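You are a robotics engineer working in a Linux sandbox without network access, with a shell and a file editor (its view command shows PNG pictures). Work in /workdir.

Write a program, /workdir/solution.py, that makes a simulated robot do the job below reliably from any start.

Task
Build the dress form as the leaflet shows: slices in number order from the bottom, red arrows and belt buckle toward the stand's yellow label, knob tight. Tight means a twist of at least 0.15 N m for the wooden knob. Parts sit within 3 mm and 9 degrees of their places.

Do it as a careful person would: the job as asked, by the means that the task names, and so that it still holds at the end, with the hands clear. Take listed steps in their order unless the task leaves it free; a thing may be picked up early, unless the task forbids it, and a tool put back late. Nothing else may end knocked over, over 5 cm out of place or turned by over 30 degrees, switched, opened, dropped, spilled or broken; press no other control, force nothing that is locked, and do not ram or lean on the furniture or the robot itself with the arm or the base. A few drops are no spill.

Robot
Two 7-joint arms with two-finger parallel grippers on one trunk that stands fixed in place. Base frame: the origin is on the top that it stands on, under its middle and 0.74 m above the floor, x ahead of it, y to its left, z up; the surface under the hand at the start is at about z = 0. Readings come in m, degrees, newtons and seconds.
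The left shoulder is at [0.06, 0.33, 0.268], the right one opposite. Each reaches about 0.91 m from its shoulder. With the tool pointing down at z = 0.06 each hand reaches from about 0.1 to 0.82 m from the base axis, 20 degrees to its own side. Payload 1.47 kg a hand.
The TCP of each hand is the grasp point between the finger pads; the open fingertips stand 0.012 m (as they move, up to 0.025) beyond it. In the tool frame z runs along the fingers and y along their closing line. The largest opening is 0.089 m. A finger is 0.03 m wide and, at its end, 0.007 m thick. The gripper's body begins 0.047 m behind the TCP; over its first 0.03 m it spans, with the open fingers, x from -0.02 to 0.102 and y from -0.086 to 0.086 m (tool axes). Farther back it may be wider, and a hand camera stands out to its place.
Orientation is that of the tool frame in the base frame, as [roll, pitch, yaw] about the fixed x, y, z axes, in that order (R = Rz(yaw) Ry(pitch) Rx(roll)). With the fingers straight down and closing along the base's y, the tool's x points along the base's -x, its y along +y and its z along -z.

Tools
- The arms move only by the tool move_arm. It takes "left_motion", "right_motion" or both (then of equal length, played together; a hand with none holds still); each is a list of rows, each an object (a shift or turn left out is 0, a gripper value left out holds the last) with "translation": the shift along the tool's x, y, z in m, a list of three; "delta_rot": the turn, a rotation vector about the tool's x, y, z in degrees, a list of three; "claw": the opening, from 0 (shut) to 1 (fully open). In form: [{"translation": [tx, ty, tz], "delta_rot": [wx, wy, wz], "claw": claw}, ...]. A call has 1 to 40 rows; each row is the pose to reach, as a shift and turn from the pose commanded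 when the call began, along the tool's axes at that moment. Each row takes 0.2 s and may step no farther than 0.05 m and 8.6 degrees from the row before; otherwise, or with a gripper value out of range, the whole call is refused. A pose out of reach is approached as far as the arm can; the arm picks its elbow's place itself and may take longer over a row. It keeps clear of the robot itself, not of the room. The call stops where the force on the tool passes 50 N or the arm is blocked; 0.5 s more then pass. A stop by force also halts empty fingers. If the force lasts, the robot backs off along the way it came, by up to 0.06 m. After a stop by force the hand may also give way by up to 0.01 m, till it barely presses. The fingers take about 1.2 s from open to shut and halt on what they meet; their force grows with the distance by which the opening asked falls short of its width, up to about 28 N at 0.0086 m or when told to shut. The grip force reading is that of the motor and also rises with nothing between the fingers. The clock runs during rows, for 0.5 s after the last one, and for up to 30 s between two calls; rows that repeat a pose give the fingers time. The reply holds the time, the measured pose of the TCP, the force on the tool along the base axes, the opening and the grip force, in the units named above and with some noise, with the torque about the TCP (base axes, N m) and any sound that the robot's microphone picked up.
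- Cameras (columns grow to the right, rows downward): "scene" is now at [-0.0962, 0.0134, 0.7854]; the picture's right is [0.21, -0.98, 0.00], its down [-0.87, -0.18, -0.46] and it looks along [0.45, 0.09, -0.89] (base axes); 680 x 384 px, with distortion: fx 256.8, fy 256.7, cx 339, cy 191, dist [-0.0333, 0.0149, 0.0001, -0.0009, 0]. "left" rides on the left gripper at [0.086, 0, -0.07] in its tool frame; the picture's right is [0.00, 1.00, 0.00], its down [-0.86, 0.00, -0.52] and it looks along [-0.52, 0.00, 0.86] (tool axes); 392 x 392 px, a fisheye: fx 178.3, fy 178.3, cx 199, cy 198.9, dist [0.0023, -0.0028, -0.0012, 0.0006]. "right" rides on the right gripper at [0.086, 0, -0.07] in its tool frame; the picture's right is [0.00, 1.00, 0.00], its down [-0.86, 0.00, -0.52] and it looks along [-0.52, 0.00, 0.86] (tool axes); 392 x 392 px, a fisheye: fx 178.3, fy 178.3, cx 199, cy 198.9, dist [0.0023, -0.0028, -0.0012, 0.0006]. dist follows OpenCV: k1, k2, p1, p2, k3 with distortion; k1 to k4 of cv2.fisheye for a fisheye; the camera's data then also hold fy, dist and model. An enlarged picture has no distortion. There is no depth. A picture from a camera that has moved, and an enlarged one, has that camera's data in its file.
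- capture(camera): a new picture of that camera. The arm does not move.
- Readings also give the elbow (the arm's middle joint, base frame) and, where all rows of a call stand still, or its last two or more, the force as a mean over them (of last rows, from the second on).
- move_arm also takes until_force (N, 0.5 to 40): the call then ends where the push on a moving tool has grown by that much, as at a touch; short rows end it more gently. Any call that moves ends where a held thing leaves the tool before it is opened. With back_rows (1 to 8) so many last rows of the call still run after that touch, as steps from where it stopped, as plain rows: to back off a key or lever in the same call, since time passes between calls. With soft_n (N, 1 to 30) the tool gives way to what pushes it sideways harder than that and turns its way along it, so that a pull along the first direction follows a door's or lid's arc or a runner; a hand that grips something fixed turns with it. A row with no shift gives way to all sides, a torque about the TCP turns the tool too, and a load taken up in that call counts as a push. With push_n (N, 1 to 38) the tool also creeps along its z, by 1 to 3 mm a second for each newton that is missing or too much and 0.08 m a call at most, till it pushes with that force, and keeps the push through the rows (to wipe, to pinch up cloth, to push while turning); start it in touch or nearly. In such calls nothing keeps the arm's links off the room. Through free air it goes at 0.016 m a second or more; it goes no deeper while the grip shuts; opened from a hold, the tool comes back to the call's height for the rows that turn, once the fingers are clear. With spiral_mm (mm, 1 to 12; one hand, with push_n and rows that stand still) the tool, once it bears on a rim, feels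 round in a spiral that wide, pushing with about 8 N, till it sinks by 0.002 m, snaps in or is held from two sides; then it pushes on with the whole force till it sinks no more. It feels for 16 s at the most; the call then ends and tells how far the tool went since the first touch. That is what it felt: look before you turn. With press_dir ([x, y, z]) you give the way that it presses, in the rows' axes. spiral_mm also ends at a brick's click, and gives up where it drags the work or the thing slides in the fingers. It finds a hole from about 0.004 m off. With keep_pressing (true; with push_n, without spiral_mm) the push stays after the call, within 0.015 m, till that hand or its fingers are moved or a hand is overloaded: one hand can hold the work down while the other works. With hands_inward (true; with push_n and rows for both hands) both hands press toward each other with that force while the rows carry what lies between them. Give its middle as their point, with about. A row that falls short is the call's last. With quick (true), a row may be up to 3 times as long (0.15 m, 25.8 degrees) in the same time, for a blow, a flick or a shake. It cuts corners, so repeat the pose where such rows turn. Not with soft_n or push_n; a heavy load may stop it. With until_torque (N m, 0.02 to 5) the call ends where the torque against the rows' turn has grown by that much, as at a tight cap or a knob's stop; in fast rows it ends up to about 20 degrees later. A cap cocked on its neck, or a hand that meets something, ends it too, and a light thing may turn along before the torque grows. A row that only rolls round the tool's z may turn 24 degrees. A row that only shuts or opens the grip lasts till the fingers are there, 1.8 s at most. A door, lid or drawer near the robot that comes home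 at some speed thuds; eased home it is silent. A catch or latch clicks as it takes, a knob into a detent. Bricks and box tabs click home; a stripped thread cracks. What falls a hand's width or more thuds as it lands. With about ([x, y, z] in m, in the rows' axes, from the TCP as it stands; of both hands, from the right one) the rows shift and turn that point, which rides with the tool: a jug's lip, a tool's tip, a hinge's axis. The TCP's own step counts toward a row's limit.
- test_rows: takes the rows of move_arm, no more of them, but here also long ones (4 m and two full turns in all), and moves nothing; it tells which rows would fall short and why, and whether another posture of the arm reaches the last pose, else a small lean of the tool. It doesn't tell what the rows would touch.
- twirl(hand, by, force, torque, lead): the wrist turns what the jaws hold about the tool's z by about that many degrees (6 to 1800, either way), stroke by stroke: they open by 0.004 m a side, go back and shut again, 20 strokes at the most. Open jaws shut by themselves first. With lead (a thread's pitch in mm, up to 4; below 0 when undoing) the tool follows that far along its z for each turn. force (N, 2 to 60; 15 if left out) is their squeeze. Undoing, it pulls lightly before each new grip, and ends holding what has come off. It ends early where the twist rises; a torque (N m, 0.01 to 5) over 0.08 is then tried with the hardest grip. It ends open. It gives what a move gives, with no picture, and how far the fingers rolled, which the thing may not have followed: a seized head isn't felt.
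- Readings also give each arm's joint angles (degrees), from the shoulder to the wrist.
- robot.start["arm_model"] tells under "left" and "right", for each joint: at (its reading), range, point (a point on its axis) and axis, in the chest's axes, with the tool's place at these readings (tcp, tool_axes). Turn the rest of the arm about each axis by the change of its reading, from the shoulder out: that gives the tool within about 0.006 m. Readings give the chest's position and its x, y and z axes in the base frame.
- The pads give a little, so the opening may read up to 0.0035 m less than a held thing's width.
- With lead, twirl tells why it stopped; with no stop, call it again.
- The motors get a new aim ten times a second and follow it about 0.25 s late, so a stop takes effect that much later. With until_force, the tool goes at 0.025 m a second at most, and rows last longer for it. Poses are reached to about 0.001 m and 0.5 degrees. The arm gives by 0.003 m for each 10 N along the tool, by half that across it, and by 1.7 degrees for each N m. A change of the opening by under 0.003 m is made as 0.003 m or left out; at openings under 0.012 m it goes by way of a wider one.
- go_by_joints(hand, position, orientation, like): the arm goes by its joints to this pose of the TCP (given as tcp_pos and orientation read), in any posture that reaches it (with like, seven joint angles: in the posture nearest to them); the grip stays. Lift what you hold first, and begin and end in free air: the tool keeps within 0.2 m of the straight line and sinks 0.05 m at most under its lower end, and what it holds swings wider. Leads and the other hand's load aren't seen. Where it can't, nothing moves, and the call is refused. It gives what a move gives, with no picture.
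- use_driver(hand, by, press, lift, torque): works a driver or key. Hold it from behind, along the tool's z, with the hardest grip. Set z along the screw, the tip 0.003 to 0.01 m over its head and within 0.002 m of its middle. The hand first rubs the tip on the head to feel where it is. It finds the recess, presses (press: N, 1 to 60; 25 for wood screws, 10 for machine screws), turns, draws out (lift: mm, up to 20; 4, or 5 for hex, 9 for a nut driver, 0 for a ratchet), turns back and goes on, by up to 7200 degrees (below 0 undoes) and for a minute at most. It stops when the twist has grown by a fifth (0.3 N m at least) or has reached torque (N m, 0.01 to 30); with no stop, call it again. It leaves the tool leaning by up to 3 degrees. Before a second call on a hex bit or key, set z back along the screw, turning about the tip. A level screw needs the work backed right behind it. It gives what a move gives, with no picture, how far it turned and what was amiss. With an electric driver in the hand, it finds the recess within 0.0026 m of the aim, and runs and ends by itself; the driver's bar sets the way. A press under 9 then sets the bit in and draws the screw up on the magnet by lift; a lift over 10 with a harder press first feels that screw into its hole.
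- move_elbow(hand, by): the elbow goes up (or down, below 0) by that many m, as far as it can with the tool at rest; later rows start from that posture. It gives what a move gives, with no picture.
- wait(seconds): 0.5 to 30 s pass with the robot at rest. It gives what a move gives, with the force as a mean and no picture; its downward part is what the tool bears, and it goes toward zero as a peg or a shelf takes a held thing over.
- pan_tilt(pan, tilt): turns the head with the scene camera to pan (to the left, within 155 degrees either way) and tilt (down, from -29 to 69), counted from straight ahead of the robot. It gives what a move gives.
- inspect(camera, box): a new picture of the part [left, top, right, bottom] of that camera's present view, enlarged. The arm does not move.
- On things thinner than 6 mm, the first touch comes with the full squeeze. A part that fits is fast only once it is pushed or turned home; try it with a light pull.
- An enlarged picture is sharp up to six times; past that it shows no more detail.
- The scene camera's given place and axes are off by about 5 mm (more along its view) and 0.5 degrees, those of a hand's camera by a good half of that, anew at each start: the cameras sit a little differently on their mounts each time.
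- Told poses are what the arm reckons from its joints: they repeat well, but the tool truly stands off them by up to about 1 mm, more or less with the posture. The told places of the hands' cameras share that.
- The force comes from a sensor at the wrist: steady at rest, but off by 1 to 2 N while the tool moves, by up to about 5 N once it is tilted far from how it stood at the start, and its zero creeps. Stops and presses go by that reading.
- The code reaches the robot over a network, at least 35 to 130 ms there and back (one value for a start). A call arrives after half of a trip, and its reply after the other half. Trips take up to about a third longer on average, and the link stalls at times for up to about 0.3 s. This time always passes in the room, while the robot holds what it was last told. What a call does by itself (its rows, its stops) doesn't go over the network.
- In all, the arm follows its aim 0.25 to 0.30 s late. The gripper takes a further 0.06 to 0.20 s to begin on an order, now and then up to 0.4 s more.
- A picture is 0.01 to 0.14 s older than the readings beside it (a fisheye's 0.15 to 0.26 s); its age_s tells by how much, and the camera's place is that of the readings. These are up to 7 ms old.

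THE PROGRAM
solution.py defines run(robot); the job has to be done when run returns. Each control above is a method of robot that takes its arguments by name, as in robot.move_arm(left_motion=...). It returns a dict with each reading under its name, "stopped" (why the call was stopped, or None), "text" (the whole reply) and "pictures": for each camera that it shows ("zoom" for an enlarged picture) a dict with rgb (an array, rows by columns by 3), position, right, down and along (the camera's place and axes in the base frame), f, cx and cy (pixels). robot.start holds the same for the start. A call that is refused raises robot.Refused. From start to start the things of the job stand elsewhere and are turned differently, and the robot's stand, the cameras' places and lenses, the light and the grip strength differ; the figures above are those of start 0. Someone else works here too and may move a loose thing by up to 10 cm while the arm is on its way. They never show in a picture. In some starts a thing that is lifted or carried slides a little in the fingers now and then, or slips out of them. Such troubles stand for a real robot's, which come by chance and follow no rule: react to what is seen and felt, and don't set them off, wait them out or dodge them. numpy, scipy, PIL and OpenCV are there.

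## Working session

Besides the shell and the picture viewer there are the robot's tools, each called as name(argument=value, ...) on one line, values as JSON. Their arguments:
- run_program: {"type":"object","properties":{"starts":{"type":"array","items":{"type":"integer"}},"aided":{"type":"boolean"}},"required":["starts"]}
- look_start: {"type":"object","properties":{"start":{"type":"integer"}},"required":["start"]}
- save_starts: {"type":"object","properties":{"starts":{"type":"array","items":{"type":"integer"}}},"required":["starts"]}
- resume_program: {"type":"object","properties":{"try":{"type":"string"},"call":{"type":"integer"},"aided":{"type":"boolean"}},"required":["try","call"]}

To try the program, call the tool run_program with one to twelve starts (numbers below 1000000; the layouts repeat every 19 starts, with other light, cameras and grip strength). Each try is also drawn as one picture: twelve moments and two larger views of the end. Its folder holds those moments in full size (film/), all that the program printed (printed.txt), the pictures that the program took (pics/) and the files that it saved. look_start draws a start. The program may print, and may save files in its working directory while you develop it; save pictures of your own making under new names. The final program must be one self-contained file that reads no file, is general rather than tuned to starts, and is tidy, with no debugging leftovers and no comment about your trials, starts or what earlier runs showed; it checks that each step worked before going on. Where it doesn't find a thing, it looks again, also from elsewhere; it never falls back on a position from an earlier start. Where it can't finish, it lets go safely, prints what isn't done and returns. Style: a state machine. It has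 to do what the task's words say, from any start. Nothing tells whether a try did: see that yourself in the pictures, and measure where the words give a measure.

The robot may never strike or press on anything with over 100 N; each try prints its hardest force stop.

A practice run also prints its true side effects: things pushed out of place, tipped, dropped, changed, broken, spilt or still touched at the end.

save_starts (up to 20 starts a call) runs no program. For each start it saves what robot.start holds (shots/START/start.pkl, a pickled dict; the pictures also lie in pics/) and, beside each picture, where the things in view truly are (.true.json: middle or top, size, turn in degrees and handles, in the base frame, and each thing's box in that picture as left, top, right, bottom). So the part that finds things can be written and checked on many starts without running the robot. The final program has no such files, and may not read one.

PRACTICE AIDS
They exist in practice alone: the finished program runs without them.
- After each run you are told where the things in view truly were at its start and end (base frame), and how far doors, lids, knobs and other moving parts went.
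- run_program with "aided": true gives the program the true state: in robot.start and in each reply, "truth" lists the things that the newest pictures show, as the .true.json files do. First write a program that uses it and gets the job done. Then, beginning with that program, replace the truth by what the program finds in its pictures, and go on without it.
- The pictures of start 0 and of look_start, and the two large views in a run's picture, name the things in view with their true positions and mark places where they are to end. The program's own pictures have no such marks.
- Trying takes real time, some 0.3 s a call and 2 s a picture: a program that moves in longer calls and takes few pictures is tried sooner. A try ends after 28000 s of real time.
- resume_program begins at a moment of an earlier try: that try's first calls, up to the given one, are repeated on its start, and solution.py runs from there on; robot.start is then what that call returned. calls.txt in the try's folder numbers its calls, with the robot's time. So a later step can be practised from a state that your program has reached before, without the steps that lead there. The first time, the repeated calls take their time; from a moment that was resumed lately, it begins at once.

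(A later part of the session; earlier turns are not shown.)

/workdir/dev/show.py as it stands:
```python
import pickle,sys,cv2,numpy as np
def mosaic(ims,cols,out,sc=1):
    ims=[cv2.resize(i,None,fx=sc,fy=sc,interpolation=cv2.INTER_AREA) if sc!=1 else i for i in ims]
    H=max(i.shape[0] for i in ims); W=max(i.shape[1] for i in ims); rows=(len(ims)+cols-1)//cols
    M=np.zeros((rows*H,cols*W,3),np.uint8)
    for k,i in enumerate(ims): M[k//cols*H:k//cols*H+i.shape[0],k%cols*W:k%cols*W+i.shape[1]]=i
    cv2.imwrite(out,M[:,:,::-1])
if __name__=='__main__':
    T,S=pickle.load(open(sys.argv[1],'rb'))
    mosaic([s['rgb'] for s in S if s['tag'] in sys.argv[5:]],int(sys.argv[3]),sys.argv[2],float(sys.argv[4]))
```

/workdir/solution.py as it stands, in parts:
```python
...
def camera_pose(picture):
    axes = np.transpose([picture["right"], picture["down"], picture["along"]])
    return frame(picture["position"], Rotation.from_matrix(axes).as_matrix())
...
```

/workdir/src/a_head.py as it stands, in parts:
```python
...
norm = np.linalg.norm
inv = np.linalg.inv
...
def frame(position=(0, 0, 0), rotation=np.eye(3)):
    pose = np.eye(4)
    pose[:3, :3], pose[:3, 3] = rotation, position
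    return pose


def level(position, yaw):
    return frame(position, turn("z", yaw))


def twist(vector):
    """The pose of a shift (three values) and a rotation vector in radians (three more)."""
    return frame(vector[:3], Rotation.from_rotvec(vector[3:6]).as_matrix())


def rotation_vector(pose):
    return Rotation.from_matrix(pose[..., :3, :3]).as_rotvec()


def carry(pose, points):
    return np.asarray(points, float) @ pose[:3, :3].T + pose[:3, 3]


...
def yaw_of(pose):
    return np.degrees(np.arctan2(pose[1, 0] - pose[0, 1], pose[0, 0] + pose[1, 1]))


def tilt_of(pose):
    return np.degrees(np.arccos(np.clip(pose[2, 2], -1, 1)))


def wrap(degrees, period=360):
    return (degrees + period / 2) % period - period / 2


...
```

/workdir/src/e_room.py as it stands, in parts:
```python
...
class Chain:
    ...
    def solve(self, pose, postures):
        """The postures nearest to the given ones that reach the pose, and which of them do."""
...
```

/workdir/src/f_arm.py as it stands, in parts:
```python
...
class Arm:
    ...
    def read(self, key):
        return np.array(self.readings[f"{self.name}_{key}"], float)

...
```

```bash
cd /workdir && python dev/show.py runs/011_start13/shots.pkl view/a.png 3 0.9 tile && python dev/show.py runs/011_start14/shots.pkl view/b.png 3 0.9 tile && cat view/truth.txt | head -60
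```

```text
--- 0 [0.363, 0.4127, 0.3678] [180.0, 0.0, 180.0] [0.5051, -0.0035, 0.2643] [-180.0, 0.0, -180.0] [-0.0001, -0.0001, 0.2681] [11.9, 62.7] [-0.0962  0.0134  0.7854]
   dress form stand [0.286, 0.07, 0.138] [0.12, 0.12, 0.263] -90.0 0 [0.006, 0.269]
   hem slice [0.298, -0.055, 0.015] [0.088, 0.057, 0.018] -81.0 0 [0.006, 0.024]
   thigh slice [0.393, 0.195, 0.015] [0.088, 0.058, 0.018] -104.0 0 [0.006, 0.024]
   hip slice [0.299, -0.16, 0.015] [0.086, 0.057, 0.018] -85.0 0 [0.006, 0.024]
   high hip slice [0.203, 0.301, 0.015] [0.078, 0.052, 0.018] -72.0 0 [0.006, 0.024]
   waist slice [0.176, 0.027, 0.015] [0.057, 0.039, 0.018] 36.0 0 [0.006, 0.024]
   rib slice [0.247, 0.431, 0.013] [0.069, 0.049, 0.018] 176.0 11 [-0.001, 0.027]
   low bust slice [0.389, -0.181, 0.015] [0.077, 0.058, 0.018] 67.0 0 [0.006, 0.024]
   high bust slice [0.166, 0.18, 0.015] [0.082, 0.058, 0.018] 99.0 0 [0.006, 0.024]
   chest slice [0.389, -0.055, 0.015] [0.09, 0.052, 0.018] -72.0 0 [0.006, 0.024]
   shoulder slice [0.296, 0.195, 0.015] [0.09, 0.041, 0.018] -97.0 0 [0.006, 0.024]
   miniature belt [0.3, 0.347, 0.012] [0.067, 0.051, 0.012] 161.0 0 [0.006, 0.018]
   neck block [0.43, 0.4, 0.016] [0.025, 0.024, 0.02] 42.0 0 [0.006, 0.026]
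   miniature choker [0.21, -0.247, 0.011] [0.035, 0.035, 0.009] 163.0 0 [0.006, 0.015]
   wooden knob [0.128, -0.081, 0.016] [0.028, 0.028, 0.031] 34.0 0 [0.0, 0.031]
   dress form leaflet [0.551, 0.08, 0.133] [0.42, 0.193, 0.265] -91.0 0 [0.0, 0.265]
--- 1 [0.3762, 0.1085, 0.362] [180.0, 0.0, 180.0] [0.3375, -0.1988, 0.3601] [-180.0, 0.0, -180.0] [0.0, -0.0, 0.2681] [-0.7, 60.0] [-0.0916 -0.0009  0.7885]
   dress form stand [0.336, -0.03, 0.138] [0.12, 0.12, 0.263] -90.0 0 [0.006, 0.269]
   hem slice [0.446, -0.022, 0.015] [0.088, 0.057, 0.018] 87.0 0 [0.006, 0.024]
   thigh slice [0.443, 0.095, 0.015] [0.088, 0.058, 0.018] -104.0 0 [0.006, 0.024]
   hip slice [0.349, -0.26, 0.015] [0.086, 0.057, 0.018] -85.0 0 [0.006, 0.024]
   high hip slice [0.21, 0.134, 0.015] [0.078, 0.052, 0.018] -36.0 0 [0.006, 0.024]
   waist slice [0.202, -0.24, 0.014] [0.057, 0.039, 0.018] -70.0 15 [-0.002, 0.03]
   rib slice [0.218, 0.027, 0.015] [0.069, 0.049, 0.018] -48.0 0 [0.006, 0.024]
   low bust slice [0.437, -0.259, 0.015] [0.077, 0.058, 0.018] -104.0 0 [0.006, 0.024]
   high bust slice [0.307, 0.255, 0.015] [0.082, 0.058, 0.018] -29.0 0 [0.006, 0.024]
   chest slice [0.439, -0.155, 0.015] [0.09, 0.052, 0.018] -72.0 0 [0.006, 0.024]
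   shoulder slice [0.346, 0.095, 0.015] [0.09, 0.041, 0.018] -97.0 0 [0.006, 0.024]
   miniature belt [0.44, 0.2, 0.012] [0.067, 0.051, 0.012] -98.0 0 [0.006, 0.018]
   neck block [0.414, 0.307, 0.016] [0.025, 0.024, 0.02] 60.0 0 [0.006, 0.026]
   miniature choker [0.347, -0.394, 0.008] [0.035, 0.035, 0.009] 113.0 11 [-0.001, 0.017]
   wooden knob [0.167, -0.145, 0.016] [0.028, 0.028, 0.031] 84.0 0 [0.0, 0.031]
   dress form leaflet [0.6, -0.043, 0.133] [0.42, 0.193, 0.265] -90.0 0 [0.0, 0.265]
--- 2 [0.3835, 0.4082, 0.2981] [-180.0, 0.0, -179.9] [0.3872, -0.0574, 0.3209] [-180.0, 0.0, -179.9] [-0.0001, 0.0002, 0.2681] [9.0, 62.3] [-0.0952  0.0102  0.7857]
   dress form stand [0.286, 0.07, 0.138] [0.12, 0.12, 0.263] -90.0 0 [0.006, 0.269]
   hem slice [0.298, -0.055, 0.015] [0.088, 0.057, 0.018] -81.0 0 [0.006, 0.024]
   thigh slice [0.393, 0.195, 0.015] [0.088, 0.058, 0.018] -104.0 0 [0.006, 0.024]
   hip slice [0.299, -0.16, 0.015] [0.086, 0.057, 0.018] -85.0 0 [0.006, 0.024]
   high hip slice [0.255, 0.42, 0.015] [0.078, 0.052, 0.018] -1.0 0 [0.006, 0.024]
   waist slice [0.165, -0.025, 0.015] [0.057, 0.039, 0.018] 166.0 0 [0.006, 0.024]
   rib slice [0.259, 0.301, 0.015] [0.069, 0.049, 0.018] 102.0 0 [0.006, 0.024]
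   low bust slice [0.387, -0.159, 0.015] [0.077, 0.058, 0.018] -104.0 0 [0.006, 0.024]
   high bust slice [0.153, 0.085, 0.015] [0.082, 0.058, 0.018] -33.0 9 [-0.002, 0.031]
   chest slice [0.389, -0.055, 0.015] [0.09, 0.052, 0.018] -72.0 0 [0.006, 0.024]
   shoulder slice [0.296, 0.195, 0.015] [0.09, 0.041, 0.018] -97.0 0 [0.006, 0.024]
   miniature belt [0.401, 0.337, 0.012] [0.067, 0.051, 0.012] 3.0 0 [0.006, 0.018]
   neck block [0.411, 0.407, 0.016] [0.025, 0.024, 0.02] -14.0 0 [0.006, 0.026]
   miniature choker [0.294, -0.318, 0.005] [0.035, 0.035, 0.009] 62.0 0 [0.0, 0.009]
   wooden knob [0.227, -0.147, 0.022] [0.028, 0.028, 0.031] 113.0 0 [0.006, 0.037]
   blue denim shorts [0.331, 0.606, 0.033] [[0.177, 0.568, 0.015], [0.377, 0.481, 0.004], [0.493, 0.66, 0.004], [0.24, 0.717, 0.006]] 0.113 [[0.404, 0.667, 0.001], [0.287, 0.652, 0.001], [0.28, 0.586, 0.003], [0.453, 0.541, 0.006]] 0.24 [0.291, 0.51, 0.001]
--- 3 [0.4509, 0.102, 0.2616] [179.9, -0.1, 179.9] [0.368, -0.281, 0.3193] [-179.9, 0.1, 180.0] [-0.0001, 0.0003, 0.268] [-8.7, 60.2] [-0.0925 -0.0104  0.7883]
   dress form stand [0.336, -0.08, 0.138] [0.12, 0.12, 0.263] -90.0 0 [0.006, 0.269]
   hem slice [0.348, -0.205, 0.015] [0.088, 0.057, 0.018] -81.0 0 [0.006, 0.024]
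   thigh slice [0.443, 0.045, 0.015] [0.088, 0.058, 0.018] -104.0 0 [0.006, 0.024]
   hip slice [0.333, -0.331, 0.015] [0.086, 0.057, 0.018] 100.0 0 [0.006, 0.024]
   high hip slice [0.211, 0.173, 0.015] [0.078, 0.052, 0.018] 120.0 0 [0.006, 0.024]
   waist slice [0.132, -0.219, 0.009] [0.057, 0.039, 0.018] -15.0 0 [0.0, 0.018]
   rib slice [0.216, 0.029, 0.015] [0.069, 0.049, 0.018] -30.0 0 [0.006, 0.024]
   low bust slice [0.437, -0.309, 0.015] [0.077, 0.058, 0.018] -104.0 0 [0.006, 0.024]
```

View /workdir/view/a.png

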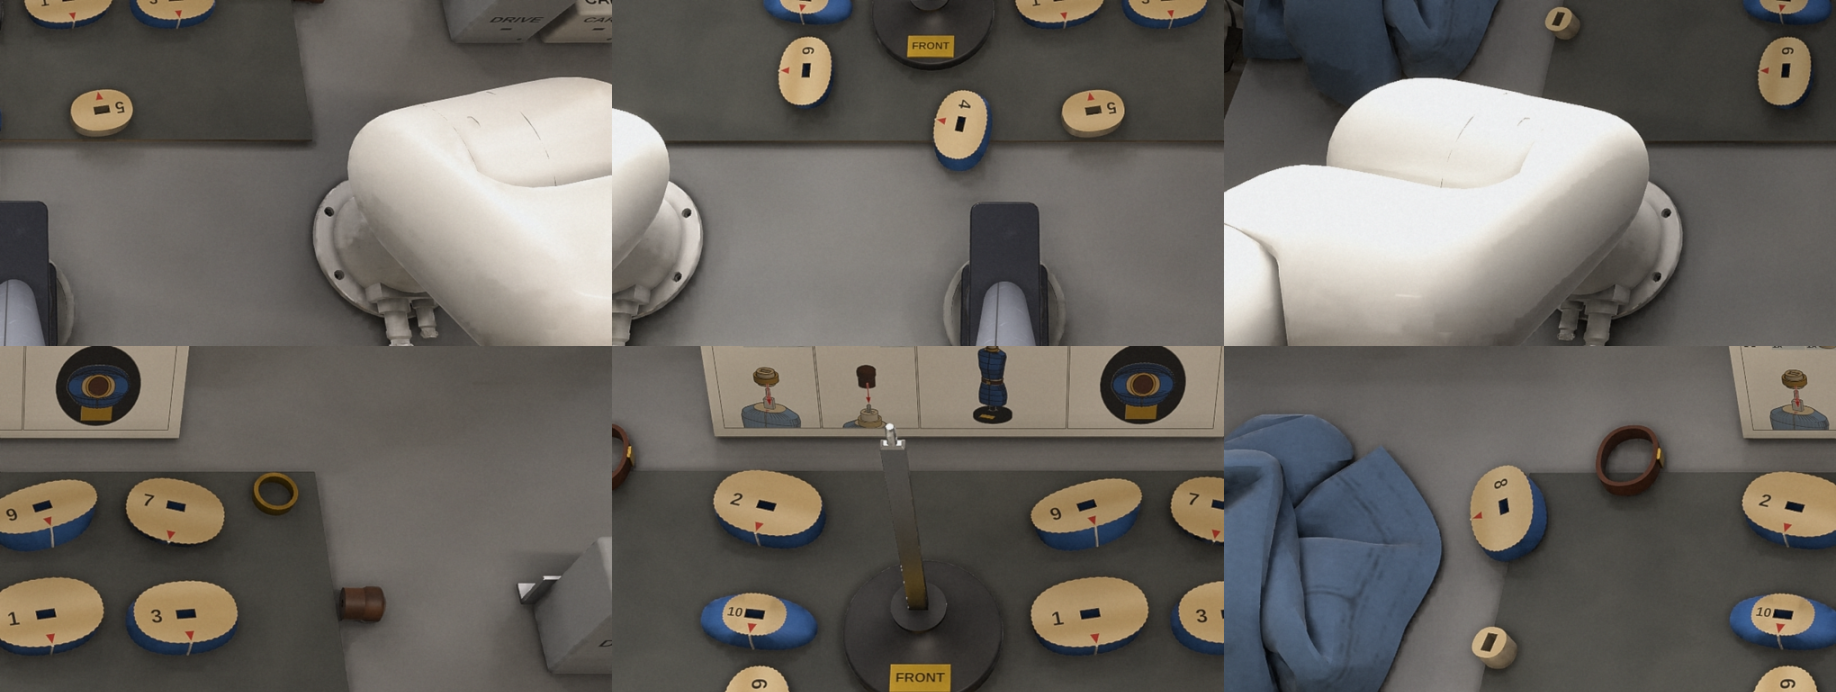

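View /workdir/view/b.png

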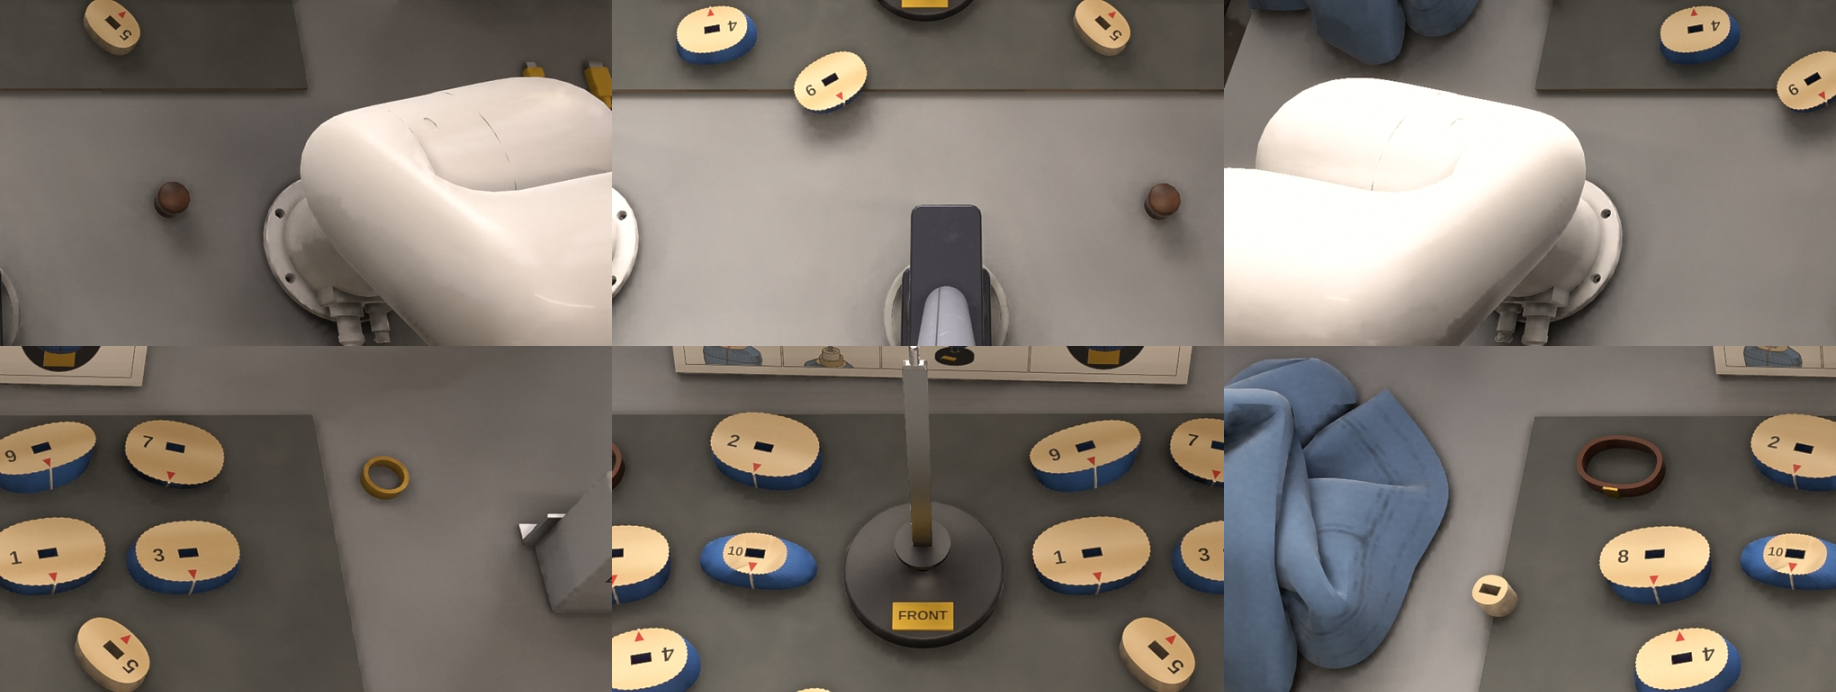

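```bash
cd /workdir && python - <<'E'
import pickle,sys
sys.path.insert(0,'dev')
from show import mosaic
for s in (13,14):
    T,S=pickle.load(open(f'runs/011_start{s}/shots.pkl','rb'))
    H=[x for x in S if x['cam']!='scene' and x['tag'] not in('foot','post')]
    print(s,len(H),[ (x['tag'][:5],round(x['f'])) for x in H])
    mosaic([x['rgb'] for x in H],10,f'view/h{s}.png',0.5)
    print(S[0].keys(), H[0].keys())
E
```

```text
13 46 [('neck ', 1459), ('neck ', 1462), ('shoul', 544), ('shoul', 532), ('shoul', 544), ('high ', 593), ('high ', 612), ('high ', 594), ('high ', 583), ('thigh', 556), ('thigh', 569), ('thigh', 560), ('thigh', 543), ('minia', 708), ('high ', 639), ('high ', 622), ('high ', 612), ('high ', 624), ('waist', 819), ('waist', 817), ('waist', 799), ('waist', 809), ('hem s', 555), ('hem s', 569), ('hem s', 556), ('hem s', 557), ('hip s', 562), ('hip s', 572), ('hip s', 549), ('hip s', 558), ('woode', 1206), ('woode', 1204), ('woode', 1199), ('woode', 1156), ('low b', 629), ('low b', 625), ('low b', 630), ('low b', 618), ('chest', 545), ('chest', 562), ('chest', 549), ('chest', 527), ('minia', 1184), ('minia', 1229), ('minia', 1184), ('minia', 1184)]
dict_keys(['position', 'right', 'down', 'along', 'f', 'cx', 'cy', 'fy', 'dist', 'model', 'age_s', 'rgb', 'tag', 'cam']) dict_keys(['position', 'right', 'down', 'along', 'f', 'cx', 'cy', 'age_s', 'rgb', 'tag', 'cam', 'mount'])
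14 51 [('rib s', 690), ('rib s', 696), ('rib s', 683), ('rib s', 696), ('high ', 600), ('high ', 605), ('neck ', 1437), ('neck ', 1380), ('neck ', 1462), ('neck ', 1462), ('high ', 602), ('high ', 597), ('high ', 587), ('high ', 586), ('shoul', 541), ('shoul', 532), ('shoul', 531), ('shoul', 549), ('minia', 714), ('minia', 716), ('minia', 716), ('minia', 710), ('thigh', 551), ('thigh', 562), ('thigh', 560), ('thigh', 539), ('woode', 1221), ('waist', 819), ('waist', 807), ('waist', 809), ('waist', 819), ('hem s', 556), ('hem s', 569), ('hem s', 560), ('hem s', 557), ('hip s', 572), ('hip s', 562), ('hip s', 562), ('hip s', 549), ('minia', 1184), ('minia', 1184), ('minia', 1204), ('minia', 1184), ('low b', 629), ('low b', 646), ('low b', 636), ('low b', 632), ('chest', 540), ('chest', 552), ('chest', 545), ('chest', 533)]
dict_keys(['position', 'right', 'down', 'along', 'f', 'cx', 'cy', 'fy', 'dist', 'model', 'age_s', 'rgb', 'tag', 'cam']) dict_keys(['position', 'right', 'down', 'along', 'f', 'cx', 'cy', 'age_s', 'rgb', 'tag', 'cam', 'mount'])
```

View /workdir/view/h13.png

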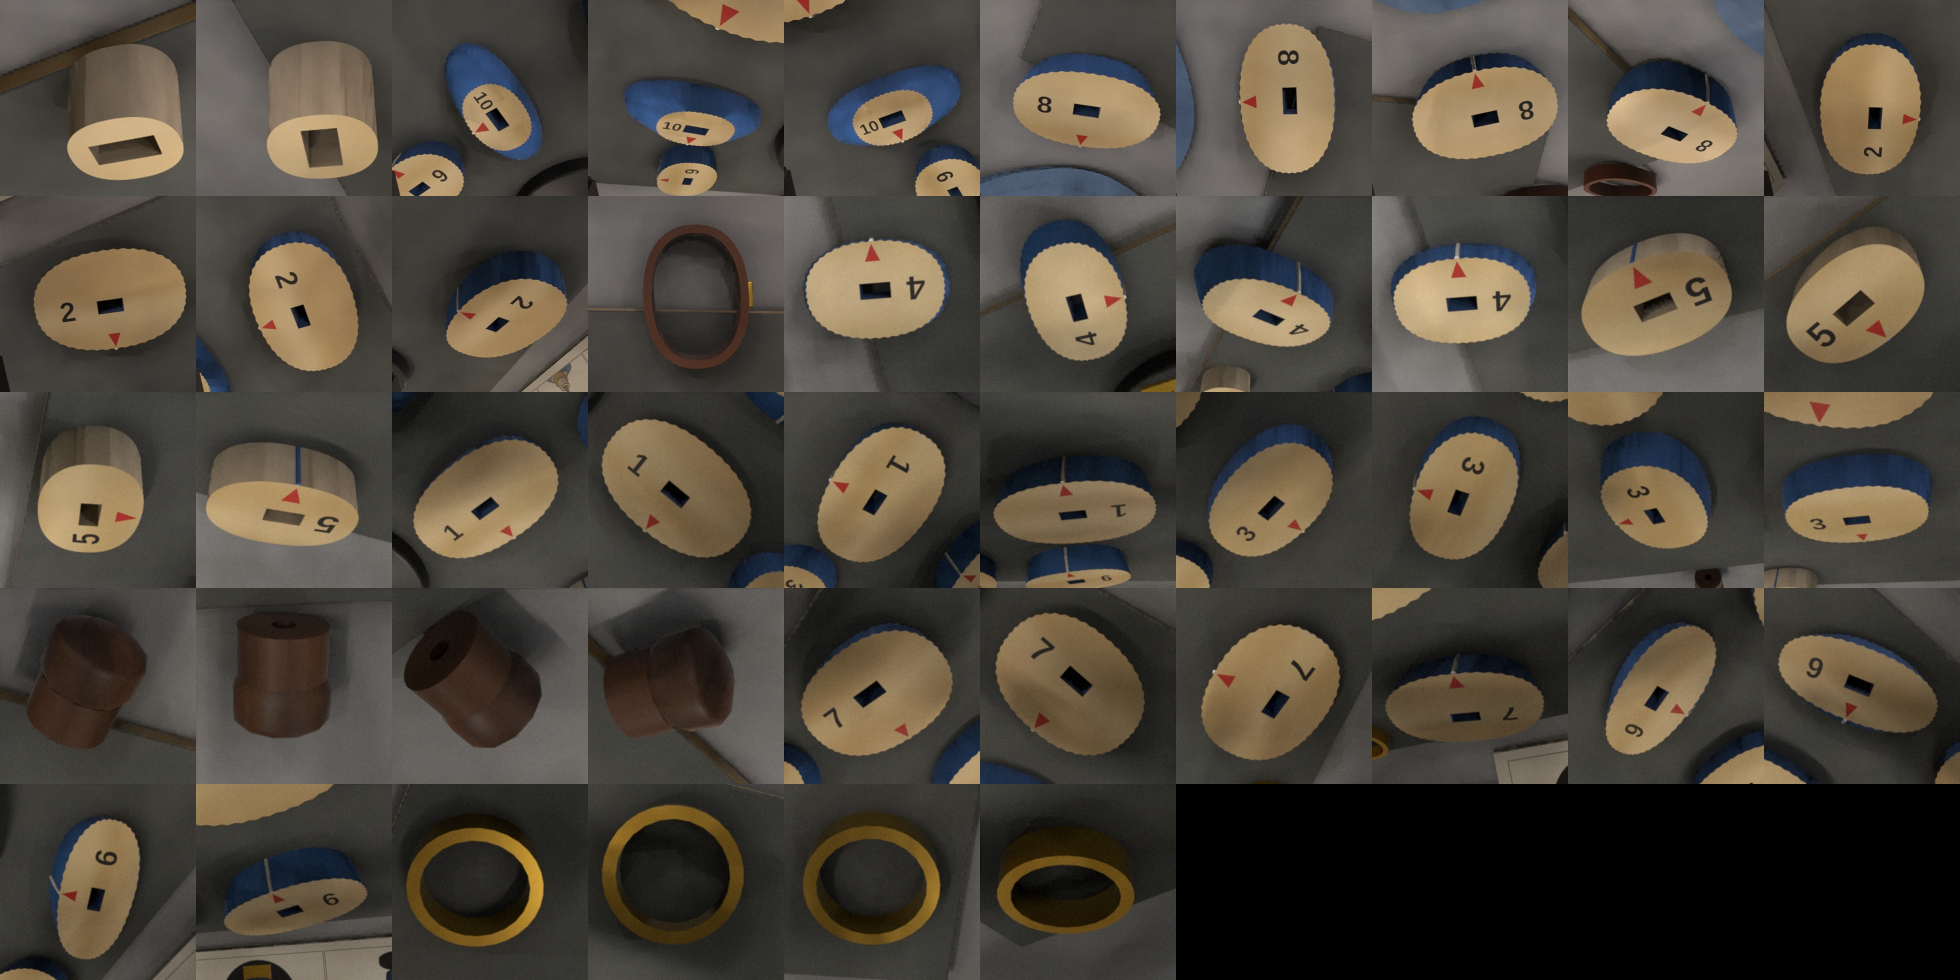

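```bash
cd /workdir && python - <<'E'
import pickle,sys,numpy as np,cv2
sys.path.insert(0,'dev')
from show import mosaic
ims=[]
for s in (13,14):
    T,S=pickle.load(open(f'runs/011_start{s}/shots.pkl','rb'))
    ims+=[x['rgb'] for x in S if x['tag'] in('foot','post')]
mosaic(ims,8,'view/a.png',0.6)
for s in range(19):
    st=pickle.load(open(f'shots/{s}/start.pkl','rb'))
    out=[]
    for c in('scene','left','right'):
        im=st['pictures'][c]['rgb'].astype(float).reshape(-1,3)
        g=im[(im.min(1)>40)&(im.max(1)<235)]
        m=np.median(np.log(g[:,[0,1]]/g[:,[1,2]]),0)
        out.append(f"{c} {m.round(3)} med {np.median(im):.0f}")
    print(s,' | '.join(out))
E
```

```text
0 scene [-0.007 -0.018] med 98 | left [-0.017  0.   ] med 79 | right [-0.051 -0.008] med 86
1 scene [0.031 0.105] med 101 | left [-0.035  0.073] med 98 | right [0.049 0.123] med 130
2 scene [0.054 0.045] med 100 | left [-0.016  0.063] med 72 | right [-0.022  0.041] med 98
3 scene [-0.03  0.  ] med 88 | left [-0.008  0.036] med 77 | right [-0.035  0.028] med 87
4 scene [0.078 0.094] med 100 | left [0.071 0.114] med 91 | right [0.068 0.126] med 83
5 scene [0.075 0.039] med 92 | left [0.054 0.055] med 80 | right [0.059 0.061] med 76
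6 scene [0.016 0.066] med 95 | left [0.055 0.098] med 77 | right [0.032 0.083] med 73
7 scene [0.073 0.038] med 113 | left [0.045 0.009] med 122 | right [0.015 0.013] med 89
8 scene [0.    0.052] med 87 | left [0.    0.055] med 88 | right [0.012 0.086] med 95
9 scene [-0.024 -0.026] med 85 | left [-0.017 -0.038] med 84 | right [-0.045 -0.034] med 71
10 scene [0.063 0.07 ] med 101 | left [0.056 0.058] med 78 | right [0.07  0.083] med 104
11 scene [0.063 0.096] med 96 | left [0.038 0.085] med 81 | right [0.062 0.114] med 79
12 scene [0.053 0.058] med 90 | left [0.047 0.093] med 76 | right [0.    0.041] med 70
13 scene [0.05  0.072] med 99 | left [0.063 0.088] med 77 | right [0.048 0.085] med 75
14 scene [0.087 0.095] med 95 | left [0.045 0.068] med 88 | right [0.052 0.092] med 92
15 scene [0.076 0.049] med 92 | left [0.045 0.066] med 83 | right [0.045 0.062] med 68
16 scene [0.022 0.028] med 105 | left [0.    0.054] med 86 | right [0.    0.041] med 68
17 scene [0.03  0.056] med 87 | left [0.074 0.065] med 105 | right [0.035 0.08 ] med 101
18 scene [0.059 0.048] med 85 | left [0.008 0.034] med 79 | right [0.011 0.044] med 79
```

View /workdir/view/a.png

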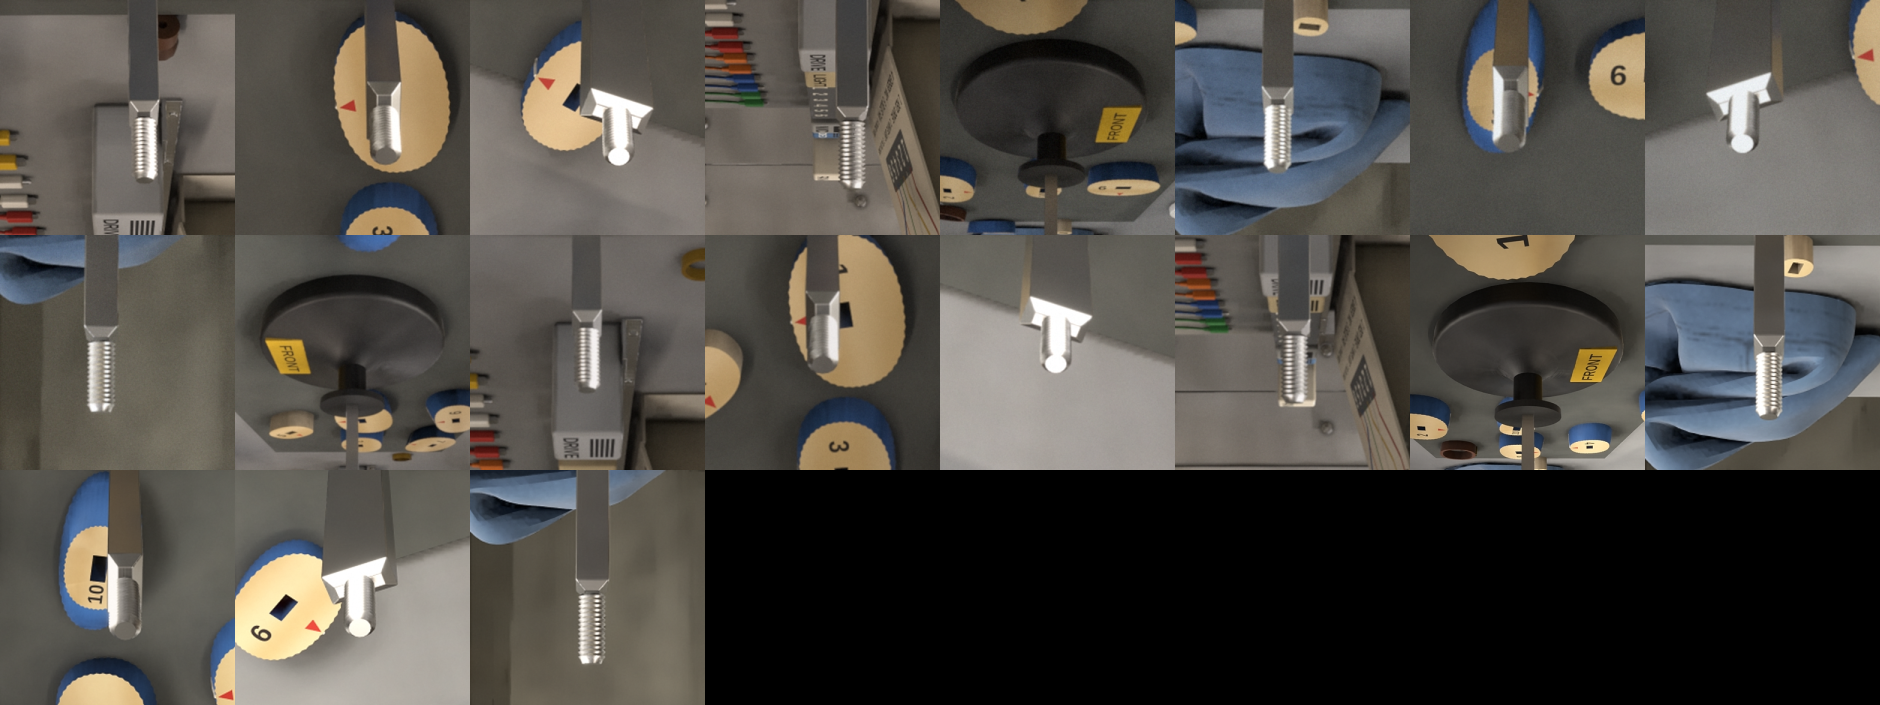

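```bash
cd /workdir && cat > src/b_shapes.py <<'E'
# ---------------------------------------------------------------------------------- the parts

SLICE_HEIGHT = 0.018
BOARD_HEIGHT = 0.006
SEAT_HEIGHT = 0.050
POST_HEIGHT = 0.263
POST_RADIUS = 0.0075


def oval(half_length, front, back, power, z):
    """A superellipse round the hole that reaches `front` toward -y and `back` toward +y."""
    around = np.linspace(0, 2 * np.pi, 48, endpoint=False)
    x, y = (np.sign(v) * abs(v) ** (2 / power) for v in (np.cos(around), np.sin(around)))
    return np.column_stack([half_length * x, (back + front) / 2 * y + (back - front) / 2, np.full(48, z)])


def circle(radius, z):
    return oval(radius, radius, radius, 2, z)


def oblong(half_length, half_width, z, y=0.0):
    return np.array([(i * half_length, y + j * half_width, z) for i in (-1, 1) for j in (-1, 1)])


@dataclass(eq=False)
class Shape:
    """`outlines` are convex sets of points, each with the tone that is stronger inside than outside."""
    name: str
    kind: str
    body: np.ndarray
    outlines: list
    number: int = 0

    @property
    def height(self):
        return self.body[:, 2].max()

    @property
    def middle(self):
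        return (self.body.min(0) + self.body.max(0)) / 2

    @property
    def size(self):
        return np.ptp(self.body, axis=0)


# Half length, front, back and power of the faces, from under slice 1 to the top of slice 10.
FACES = [(0.0430, 0.0266, 0.0304, 2.3), (0.0440, 0.0266, 0.0304, 2.3), (0.0430, 0.0256, 0.0314, 2.3),
         (0.0390, 0.0241, 0.0279, 2.3), (0.0330, 0.0238, 0.0232, 2.3), (0.0285, 0.0204, 0.0186, 2.3),
         (0.0345, 0.0255, 0.0235, 2.3), (0.0385, 0.0330, 0.0250, 2.3), (0.0410, 0.0279, 0.0241, 2.3),
         (0.0450, 0.0208, 0.0202, 2.3), (0.0235, 0.0175, 0.0175, 2.3)]
SLOT = (0.00725, 0.00375)


def slice_shape(number):
    top = oval(*FACES[number], SLICE_HEIGHT)
    bottom = oval(*FACES[number if number == 5 else number - 1], 0)
    outlines = [(top, "wood"), (oblong(*SLOT, SLICE_HEIGHT), "dark")]
    return Shape(f"slice {number}", "slice", np.vstack([top, bottom]), outlines, number)


def solid_shape(name, tone, faces, *outlines):
    body = np.vstack(faces)
    return Shape(name, name, body, [(body, tone), *outlines])


SLICES = [slice_shape(number) for number in range(1, 11)]
BELT = solid_shape("belt", "brown", [oval(0.0335, 0.0250, 0.0235, 2.3, z) for z in (0, 0.012)])
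NECK = Shape("neck", "neck", np.vstack([oval(0.0125, 0.012, 0.012, 2.1, z) for z in (0, 0.02)]),
             [(oval(0.0125, 0.012, 0.012, 2.1, 0.02), "wood"), (oblong(*SLOT, 0.02), "dark")])
CHOKER = solid_shape("choker", "gold", [circle(0.0175, z) for z in (0, 0.009)])
KNOB = solid_shape("knob", "brown", [circle(radius, z) for radius, z in
                                     ((0.0125, 0), (0.014, 0.016), (0.014, 0.026), (0.010, 0.030), (0.005, 0.031))])
LABEL = solid_shape("label", "gold", [oblong(0.022, 0.012, 0.013, -0.036)])
ORDER = [*SLICES[:5], BELT, *SLICES[5:], NECK, CHOKER, KNOB]


E
cat > src/c_view.py <<'E'
# ---------------------------------------------------------------------------------- pictures

class View:
    """An enlarged picture, which is free of distortion, as maps of the tones that mark the parts."""

    def __init__(self, picture, eye):
        self.told, self.eye = camera_pose(picture), eye
        self.focal, self.centre = picture["f"], np.array([picture["cx"], picture["cy"]])
        red, green, blue = cv2.split(cv2.GaussianBlur(picture["rgb"] / eye.cast, (0, 0), 0.8).astype(np.float32))
        self.height, self.width = red.shape
        self.tones = {"wood": (red - blue) / 100, "dark": -(red + green) / 300, "red": (red - 1.25 * green) / 100,
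                      "brown": 2 * np.log((red + 10) / (green + 10)), "gold": np.log((green + 10) / (blue + 10))}

    @property
    def pose(self):
        return self.told @ self.eye.correction

    def project(self, points, pose=None):
        seen = carry(inv(self.pose if pose is None else pose), points)
        return self.focal * seen[..., :2] / np.maximum(seen[..., 2:], 0.01) + self.centre

    def on_plane(self, pixels, plane):
        """Where the pixels' rays meet the xy plane of a pose, in that pose's frame."""
        camera = inv(plane) @ self.pose
        rays = np.insert((np.asarray(pixels) - self.centre) / self.focal, 2, 1, axis=-1) @ camera[:3, :3].T
        return camera[:3, 3] - rays * camera[2, 3] / rays[..., 2:]

    def holds(self, pixels, margin=0):
        return ((pixels >= margin) & (pixels <= np.array([self.width, self.height]) - 1 - margin)).all(-1)

    def sample(self, tone, pixels):
        return ndimage.map_coordinates(self.tones[tone], [pixels[..., 1], pixels[..., 0]], order=1, mode="nearest")

    def pixel_size(self, position):
        return carry(inv(self.pose), position)[2] / self.focal

    def edges(self, points, pose, tone, reach):
        """Searches across a convex outline for its edge.

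        Gives points of the outline in the part's frame, the outline's normals in the picture, the
        pixels at which the tone falls most, and by how much it does.
        """
        pixels = self.project(carry(pose, points))
        hull = cv2.convexHull(pixels.astype(np.float32), returnPoints=False)[:, 0]
        first, second = hull, np.roll(hull, -1)
        sides = pixels[second] - pixels[first]
        lengths = np.maximum(norm(sides, axis=1), 1e-6)
        count = 72 if len(points) > 8 else 28
        along = (np.arange(count) + 0.5) * lengths.sum() / count
        side = np.searchsorted(np.cumsum(lengths), along)
        share = ((np.cumsum(lengths)[side] - along) / lengths[side])[:, None]
        spots = share * points[first[side]] + (1 - share) * points[second[side]]
        normals = (sides / lengths[:, None])[side] @ np.array([[0, -1], [1, 0]])
        reach = max(2.5, reach / self.pixel_size(pose[:3, 3]))
        blur = max(0.7, 0.0003 / self.pixel_size(pose[:3, 3]))
        steps = np.arange(-reach - 3 * blur, reach + 3 * blur, 0.5)
        origins = self.project(carry(pose, spots))
        profiles = self.sample(tone, origins[:, None] + steps[:, None] * normals[:, None])
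        falls = -ndimage.gaussian_filter1d(profiles, 2 * blur, order=1) * 8 * blur
        best = np.where(abs(steps) <= reach, falls * (1 - 0.3 * (steps / reach) ** 2), -np.inf).argmax(1)
        before, peak, after = (falls[np.arange(count), best + k] for k in (-1, 0, 1))
        bend = np.minimum(before + after - 2 * peak, -1e-9)
        found = origins + (steps[best] + np.clip(0.25 * (before - after) / bend, -0.5, 0.5))[:, None] * normals
        return spots, normals, found, np.where(self.holds(found, 2), peak, 0)


def outline_misses(shape, views, pose, reach):
    """Finds the shape's edges near this pose; gives a function for how far other poses miss them."""
    found = [(view, *view.edges(points, pose, tone, reach)) for view in views for points, tone in shape.outlines]
    weights = np.concatenate([fall > max(0.04, 0.3 * np.percentile(fall, 75)) for *_, fall in found])

    def misses(other, correction=np.eye(4)):
        return np.concatenate([((view.project(carry(other, spots), view.pose @ correction) - pixels) * normals).sum(1)
                               * view.pixel_size(pose[:3, 3]) for view, spots, normals, pixels, _ in found])

    return misses, weights


def refine(shape, views, pose, spread, reaches=(0.004, 0.002, 0.001), eye=None):
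    """Fits the shape's pose to its edges; gives the pose and the share of the edges that agree.

    `spread` tells how far each of the six coordinates may be off (m, radians). With `eye`, that
    camera's place on its mount is fitted too.
    """
    spread = np.array([*spread, *(MOUNT_SPREAD if eye else ())])
    start, mount, total = pose, eye.correction if eye else None, np.zeros(len(spread))
    middle = frame(shape.middle)

    def moved(change):
        return start @ middle @ twist(change[:6] * spread[:6]) @ inv(middle)

    for reach in reaches:
        misses, weights = outline_misses(shape, views, pose, reach)

        def residuals(change):
            correction = inv(eye.correction) @ mount @ twist(change[6:] * spread[6:]) if eye else np.eye(4)
            return misses(moved(change), correction)

        for _ in range(3):
            miss = residuals(total)
            slopes = np.transpose([(residuals(total + 0.01 * unit) - miss) / 0.01 for unit in np.eye(len(total))])
            trust = weights / (1 + (3 * miss / reach) ** 2) ** 2 / (0.0005 + 0.2 * reach) ** 2
            total -= np.linalg.solve(slopes.T * trust @ slopes + np.eye(len(total)), slopes.T * trust @ miss + total)
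        pose = moved(total)
        if eye:
            eye.correction = mount @ twist(total[6:] * spread[6:])
    misses, weights = outline_misses(shape, views, pose, 0.002)
    tolerance = max(0.0005, views[0].pixel_size(pose[:3, 3]))
    return pose, np.mean(weights & (abs(misses(pose)) < tolerance))


MOUNT_SPREAD = (0.003, 0.003, 0.005, 0.006, 0.006, 0.006)
LYING_LOOSE = (0.01, 0.01, 0.004, 0.15, 0.15, 0.3)
LYING_FLAT = (0.01, 0.01, 1e-5, 1e-4, 1e-4, 0.3)


E
cat > dev/vlib.py <<'E'
import pickle,sys,os
_src=''.join(open('/workdir/src/'+f).read() for f in sorted(os.listdir('/workdir/src')) if f[0] in os.environ.get('PARTS','abcd'))
exec(compile(_src,'sol','exec'))
sys.path.insert(0,'/workdir/dev')
from show import mosaic
NAMES=dict(zip(['hem slice','thigh slice','hip slice','high hip slice','waist slice','rib slice','low bust slice','high bust slice','chest slice','shoulder slice'],SLICES))
NAMES.update({'miniature belt':BELT,'neck block':NECK,'miniature choker':CHOKER,'wooden knob':KNOB})
class FakeEye:
    def __init__(s,start,name):
        s.name=name; s.correction=np.eye(4)
        im=pickle.load(open(f'/workdir/shots/{start%19}/start.pkl','rb'))['pictures'][name]['rgb'].reshape(-1,3).astype(float)
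        g=im[(im.min(1)>40)&(im.max(1)<235)]; s.cast=np.median(g/g[:,1:2],0)
def true_pose(t,shape):
    P=level(t['centre'],t['yaw']); return P@frame(-shape.middle)
def draw(view,pic,items):
    im=pic['rgb'].copy()
    for shape,pose in items:
        for pts,tone in shape.outlines:
            h=cv2.convexHull(view.project(carry(pose,pts)).astype(np.float32))
            cv2.polylines(im,[np.round(h*16).astype(np.int32)],True,(0,255,0),1,cv2.LINE_AA,4)
    return im
E
cat > dev/v1.py <<'E'
from vlib import *
import time
for s in (13,14):
    T,S=pickle.load(open(f'runs/011_start{s}/shots.pkl','rb'))
    for n,shape in NAMES.items():
        if shape.kind!='slice': continue
        pics=[p for p in S if p['tag']==n]
        if len(pics)<3: continue
        eye=FakeEye(s,pics[0]['cam']); views=[View(p,eye) for p in pics]
        t0=time.time()
        P0=true_pose(T[n],shape)
        P,q=refine(shape,views,P0,(0.01,0.01,0.002,0.15,0.15,0.3),(0.008,0.006,0.004,0.002,0.001),eye)
        c=eye.correction
        print(s,eye.name,shape.name,len(pics),f'q {q:.2f}',(1000*(carry(P,shape.middle)-T[n]['centre'])).round(1),f"yaw {wrap(yaw_of(P)-T[n]['yaw']):.1f} tilt {tilt_of(P):.1f}/{T[n].get('tilt')}",'corr',(1000*c[:3,3]).round(1),np.degrees(rotation_vector(c)).round(2),'at .13',(1000*(carry(c,(0,0,0.13))-(0,0,0.13))).round(1),f'{time.time()-t0:.2f}s')
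E
python dev/v1.py
```

```text
Traceback (most recent call last):
  File "/workdir/dev/v1.py", line 9, in <module>
    eye=FakeEye(s,pics[0]['cam']); views=[View(p,eye) for p in pics]
                                          ~~~~^^^^^^^
  File "sol", line 178, in __init__
NameError: name 'camera_pose' is not defined
```

```bash
cd /workdir && cat >> src/a_head.py <<'E'
def camera_pose(picture):
    axes = np.transpose([picture["right"], picture["down"], picture["along"]])
    return frame(picture["position"], Rotation.from_matrix(axes).as_matrix())


E
tail -12 src/a_head.py; python dev/v1.py
```

```text
def hand_axes(heading, lean):
    """Fingers down, the camera toward `heading`, and the wrist leaning to the camera's side."""
    return turn("z", heading) @ turn("y", lean) @ np.diag([1.0, -1.0, -1.0])


def camera_pose(picture):
    axes = np.transpose([picture["right"], picture["down"], picture["along"]])
    return frame(picture["position"], Rotation.from_matrix(axes).as_matrix())


13 right slice 1 4 q 0.99 [-0.5  1.   0.3] yaw -0.1 tilt 0.3/0 corr [3.2 2.  2.2] [0.09 0.12 0.02] at .13 [3.5 1.8 2.2] 0.08s
13 left slice 2 4 q 1.00 [ 0.3 -0.8  0. ] yaw 0.0 tilt 0.2/0 corr [-6.1 -0.9 -5.5] [ 0.15 -0.21  0.09] at .13 [-6.5 -1.2 -5.5] 0.08s
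13 right slice 3 4 q 0.99 [-0.4  0.9 -0.5] yaw 0.1 tilt 0.2/0 corr [3.4 1.4 2.5] [ 0.08  0.09 -0.01] at .13 [3.6 1.2 2.5] 0.08s
13 right slice 4 4 q 0.98 [-0.8  0.9  0. ] yaw -0.1 tilt 0.6/0 corr [3.4 1.4 1.8] [-0.01  0.12  0.05] at .13 [3.7 1.4 1.8] 0.08s
13 right slice 5 4 q 0.81 [-0.3  0.8 -0.5] yaw -0.4 tilt 0.1/0 corr [3.4 1.2 3.9] [ 0.04  0.09 -0.05] at .13 [3.6 1.2 3.9] 0.09s
13 right slice 7 4 q 0.99 [-0.2  0.6  0.8] yaw 0.1 tilt 0.3/0 corr [3.5 1.8 1.7] [-0.06  0.07 -0.07] at .13 [3.6 1.9 1.7] 0.08s
13 left slice 8 4 q 0.98 [ 0.3 -0.6  0.9] yaw -0.1 tilt 9.8/9 corr [-5.9 -0.4 -6.2] [ 0.09 -0.24 -0.02] at .13 [-6.5 -0.7 -6.2] 0.09s
13 right slice 9 4 q 0.99 [0.2 0.3 0.7] yaw 0.0 tilt 0.4/0 corr [3.3 1.6 1.8] [-0.05  0.11  0.03] at .13 [3.5 1.7 1.8] 0.09s
13 left slice 10 3 q 0.99 [-0.8 -0.7 -0.7] yaw 0.5 tilt 0.8/0 corr [-5.7 -1.4 -3.2] [ 0.12 -0.18  0.04] at .13 [-6.1 -1.6 -3.2] 0.06s
14 right slice 1 4 q 0.99 [ 0.2  1.7 -0.4] yaw -0.2 tilt 0.3/0 corr [-0.8 -2.   0.1] [ 0.04 -0.06 -0.04] at .13 [-1.  -2.1  0.1] 0.08s
14 left slice 2 4 q 0.90 [ 0.2 -0.4  0.4] yaw 0.5 tilt 0.0/0 corr [-0.4  2.6 -6.3] [-0.2   0.01 -0.04] at .13 [-0.4  3.1 -6.3] 0.08s
14 right slice 3 4 q 0.99 [ 0.5  1.5 -1.1] yaw -0.1 tilt 0.1/0 corr [-0.7 -2.2  0.2] [ 0.1  -0.1  -0.04] at .13 [-0.9 -2.4  0.2] 0.09s
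14 right slice 5 4 q 0.81 [0.3 1.1 0.7] yaw -0.7 tilt 0.2/0 corr [-1.  -1.4  0.5] [ 0.02 -0.08 -0.05] at .13 [-1.2 -1.4  0.5] 0.10s
14 left slice 6 4 q 0.81 [-0.3 -0.9 -0.2] yaw 0.2 tilt 0.1/0 corr [-0.1  1.8 -6.1] [-0.14 -0.04 -0.04] at .13 [-0.2  2.1 -6.1] 0.09s
14 right slice 7 4 q 0.99 [ 0.4  1.  -0.5] yaw -0.2 tilt 0.3/0 corr [-1.  -1.7  0.1] [ 0.03 -0.02 -0.01] at .13 [-1.  -1.8  0.1] 0.10s
14 left slice 8 4 q 0.99 [-0.4 -0.7 -0.4] yaw 0.5 tilt 0.2/0 corr [-0.1  2.  -5.9] [-0.13  0.03  0.02] at .13 [-0.1  2.3 -5.9] 0.09s
14 right slice 9 4 q 0.98 [0.4 0.7 0.1] yaw -0.2 tilt 0.4/0 corr [-0.8 -1.5 -0.5] [ 0.08 -0.07 -0.01] at .13 [-0.9 -1.6 -0.5] 0.09s
14 left slice 10 4 q 0.95 [-0.6 -0.3 -0.3] yaw 0.1 tilt 0.3/0 corr [-0.1  2.1 -5. ] [-0.13  0.01  0.05] at .13 [-0.1  2.4 -5. ] 0.09s
```

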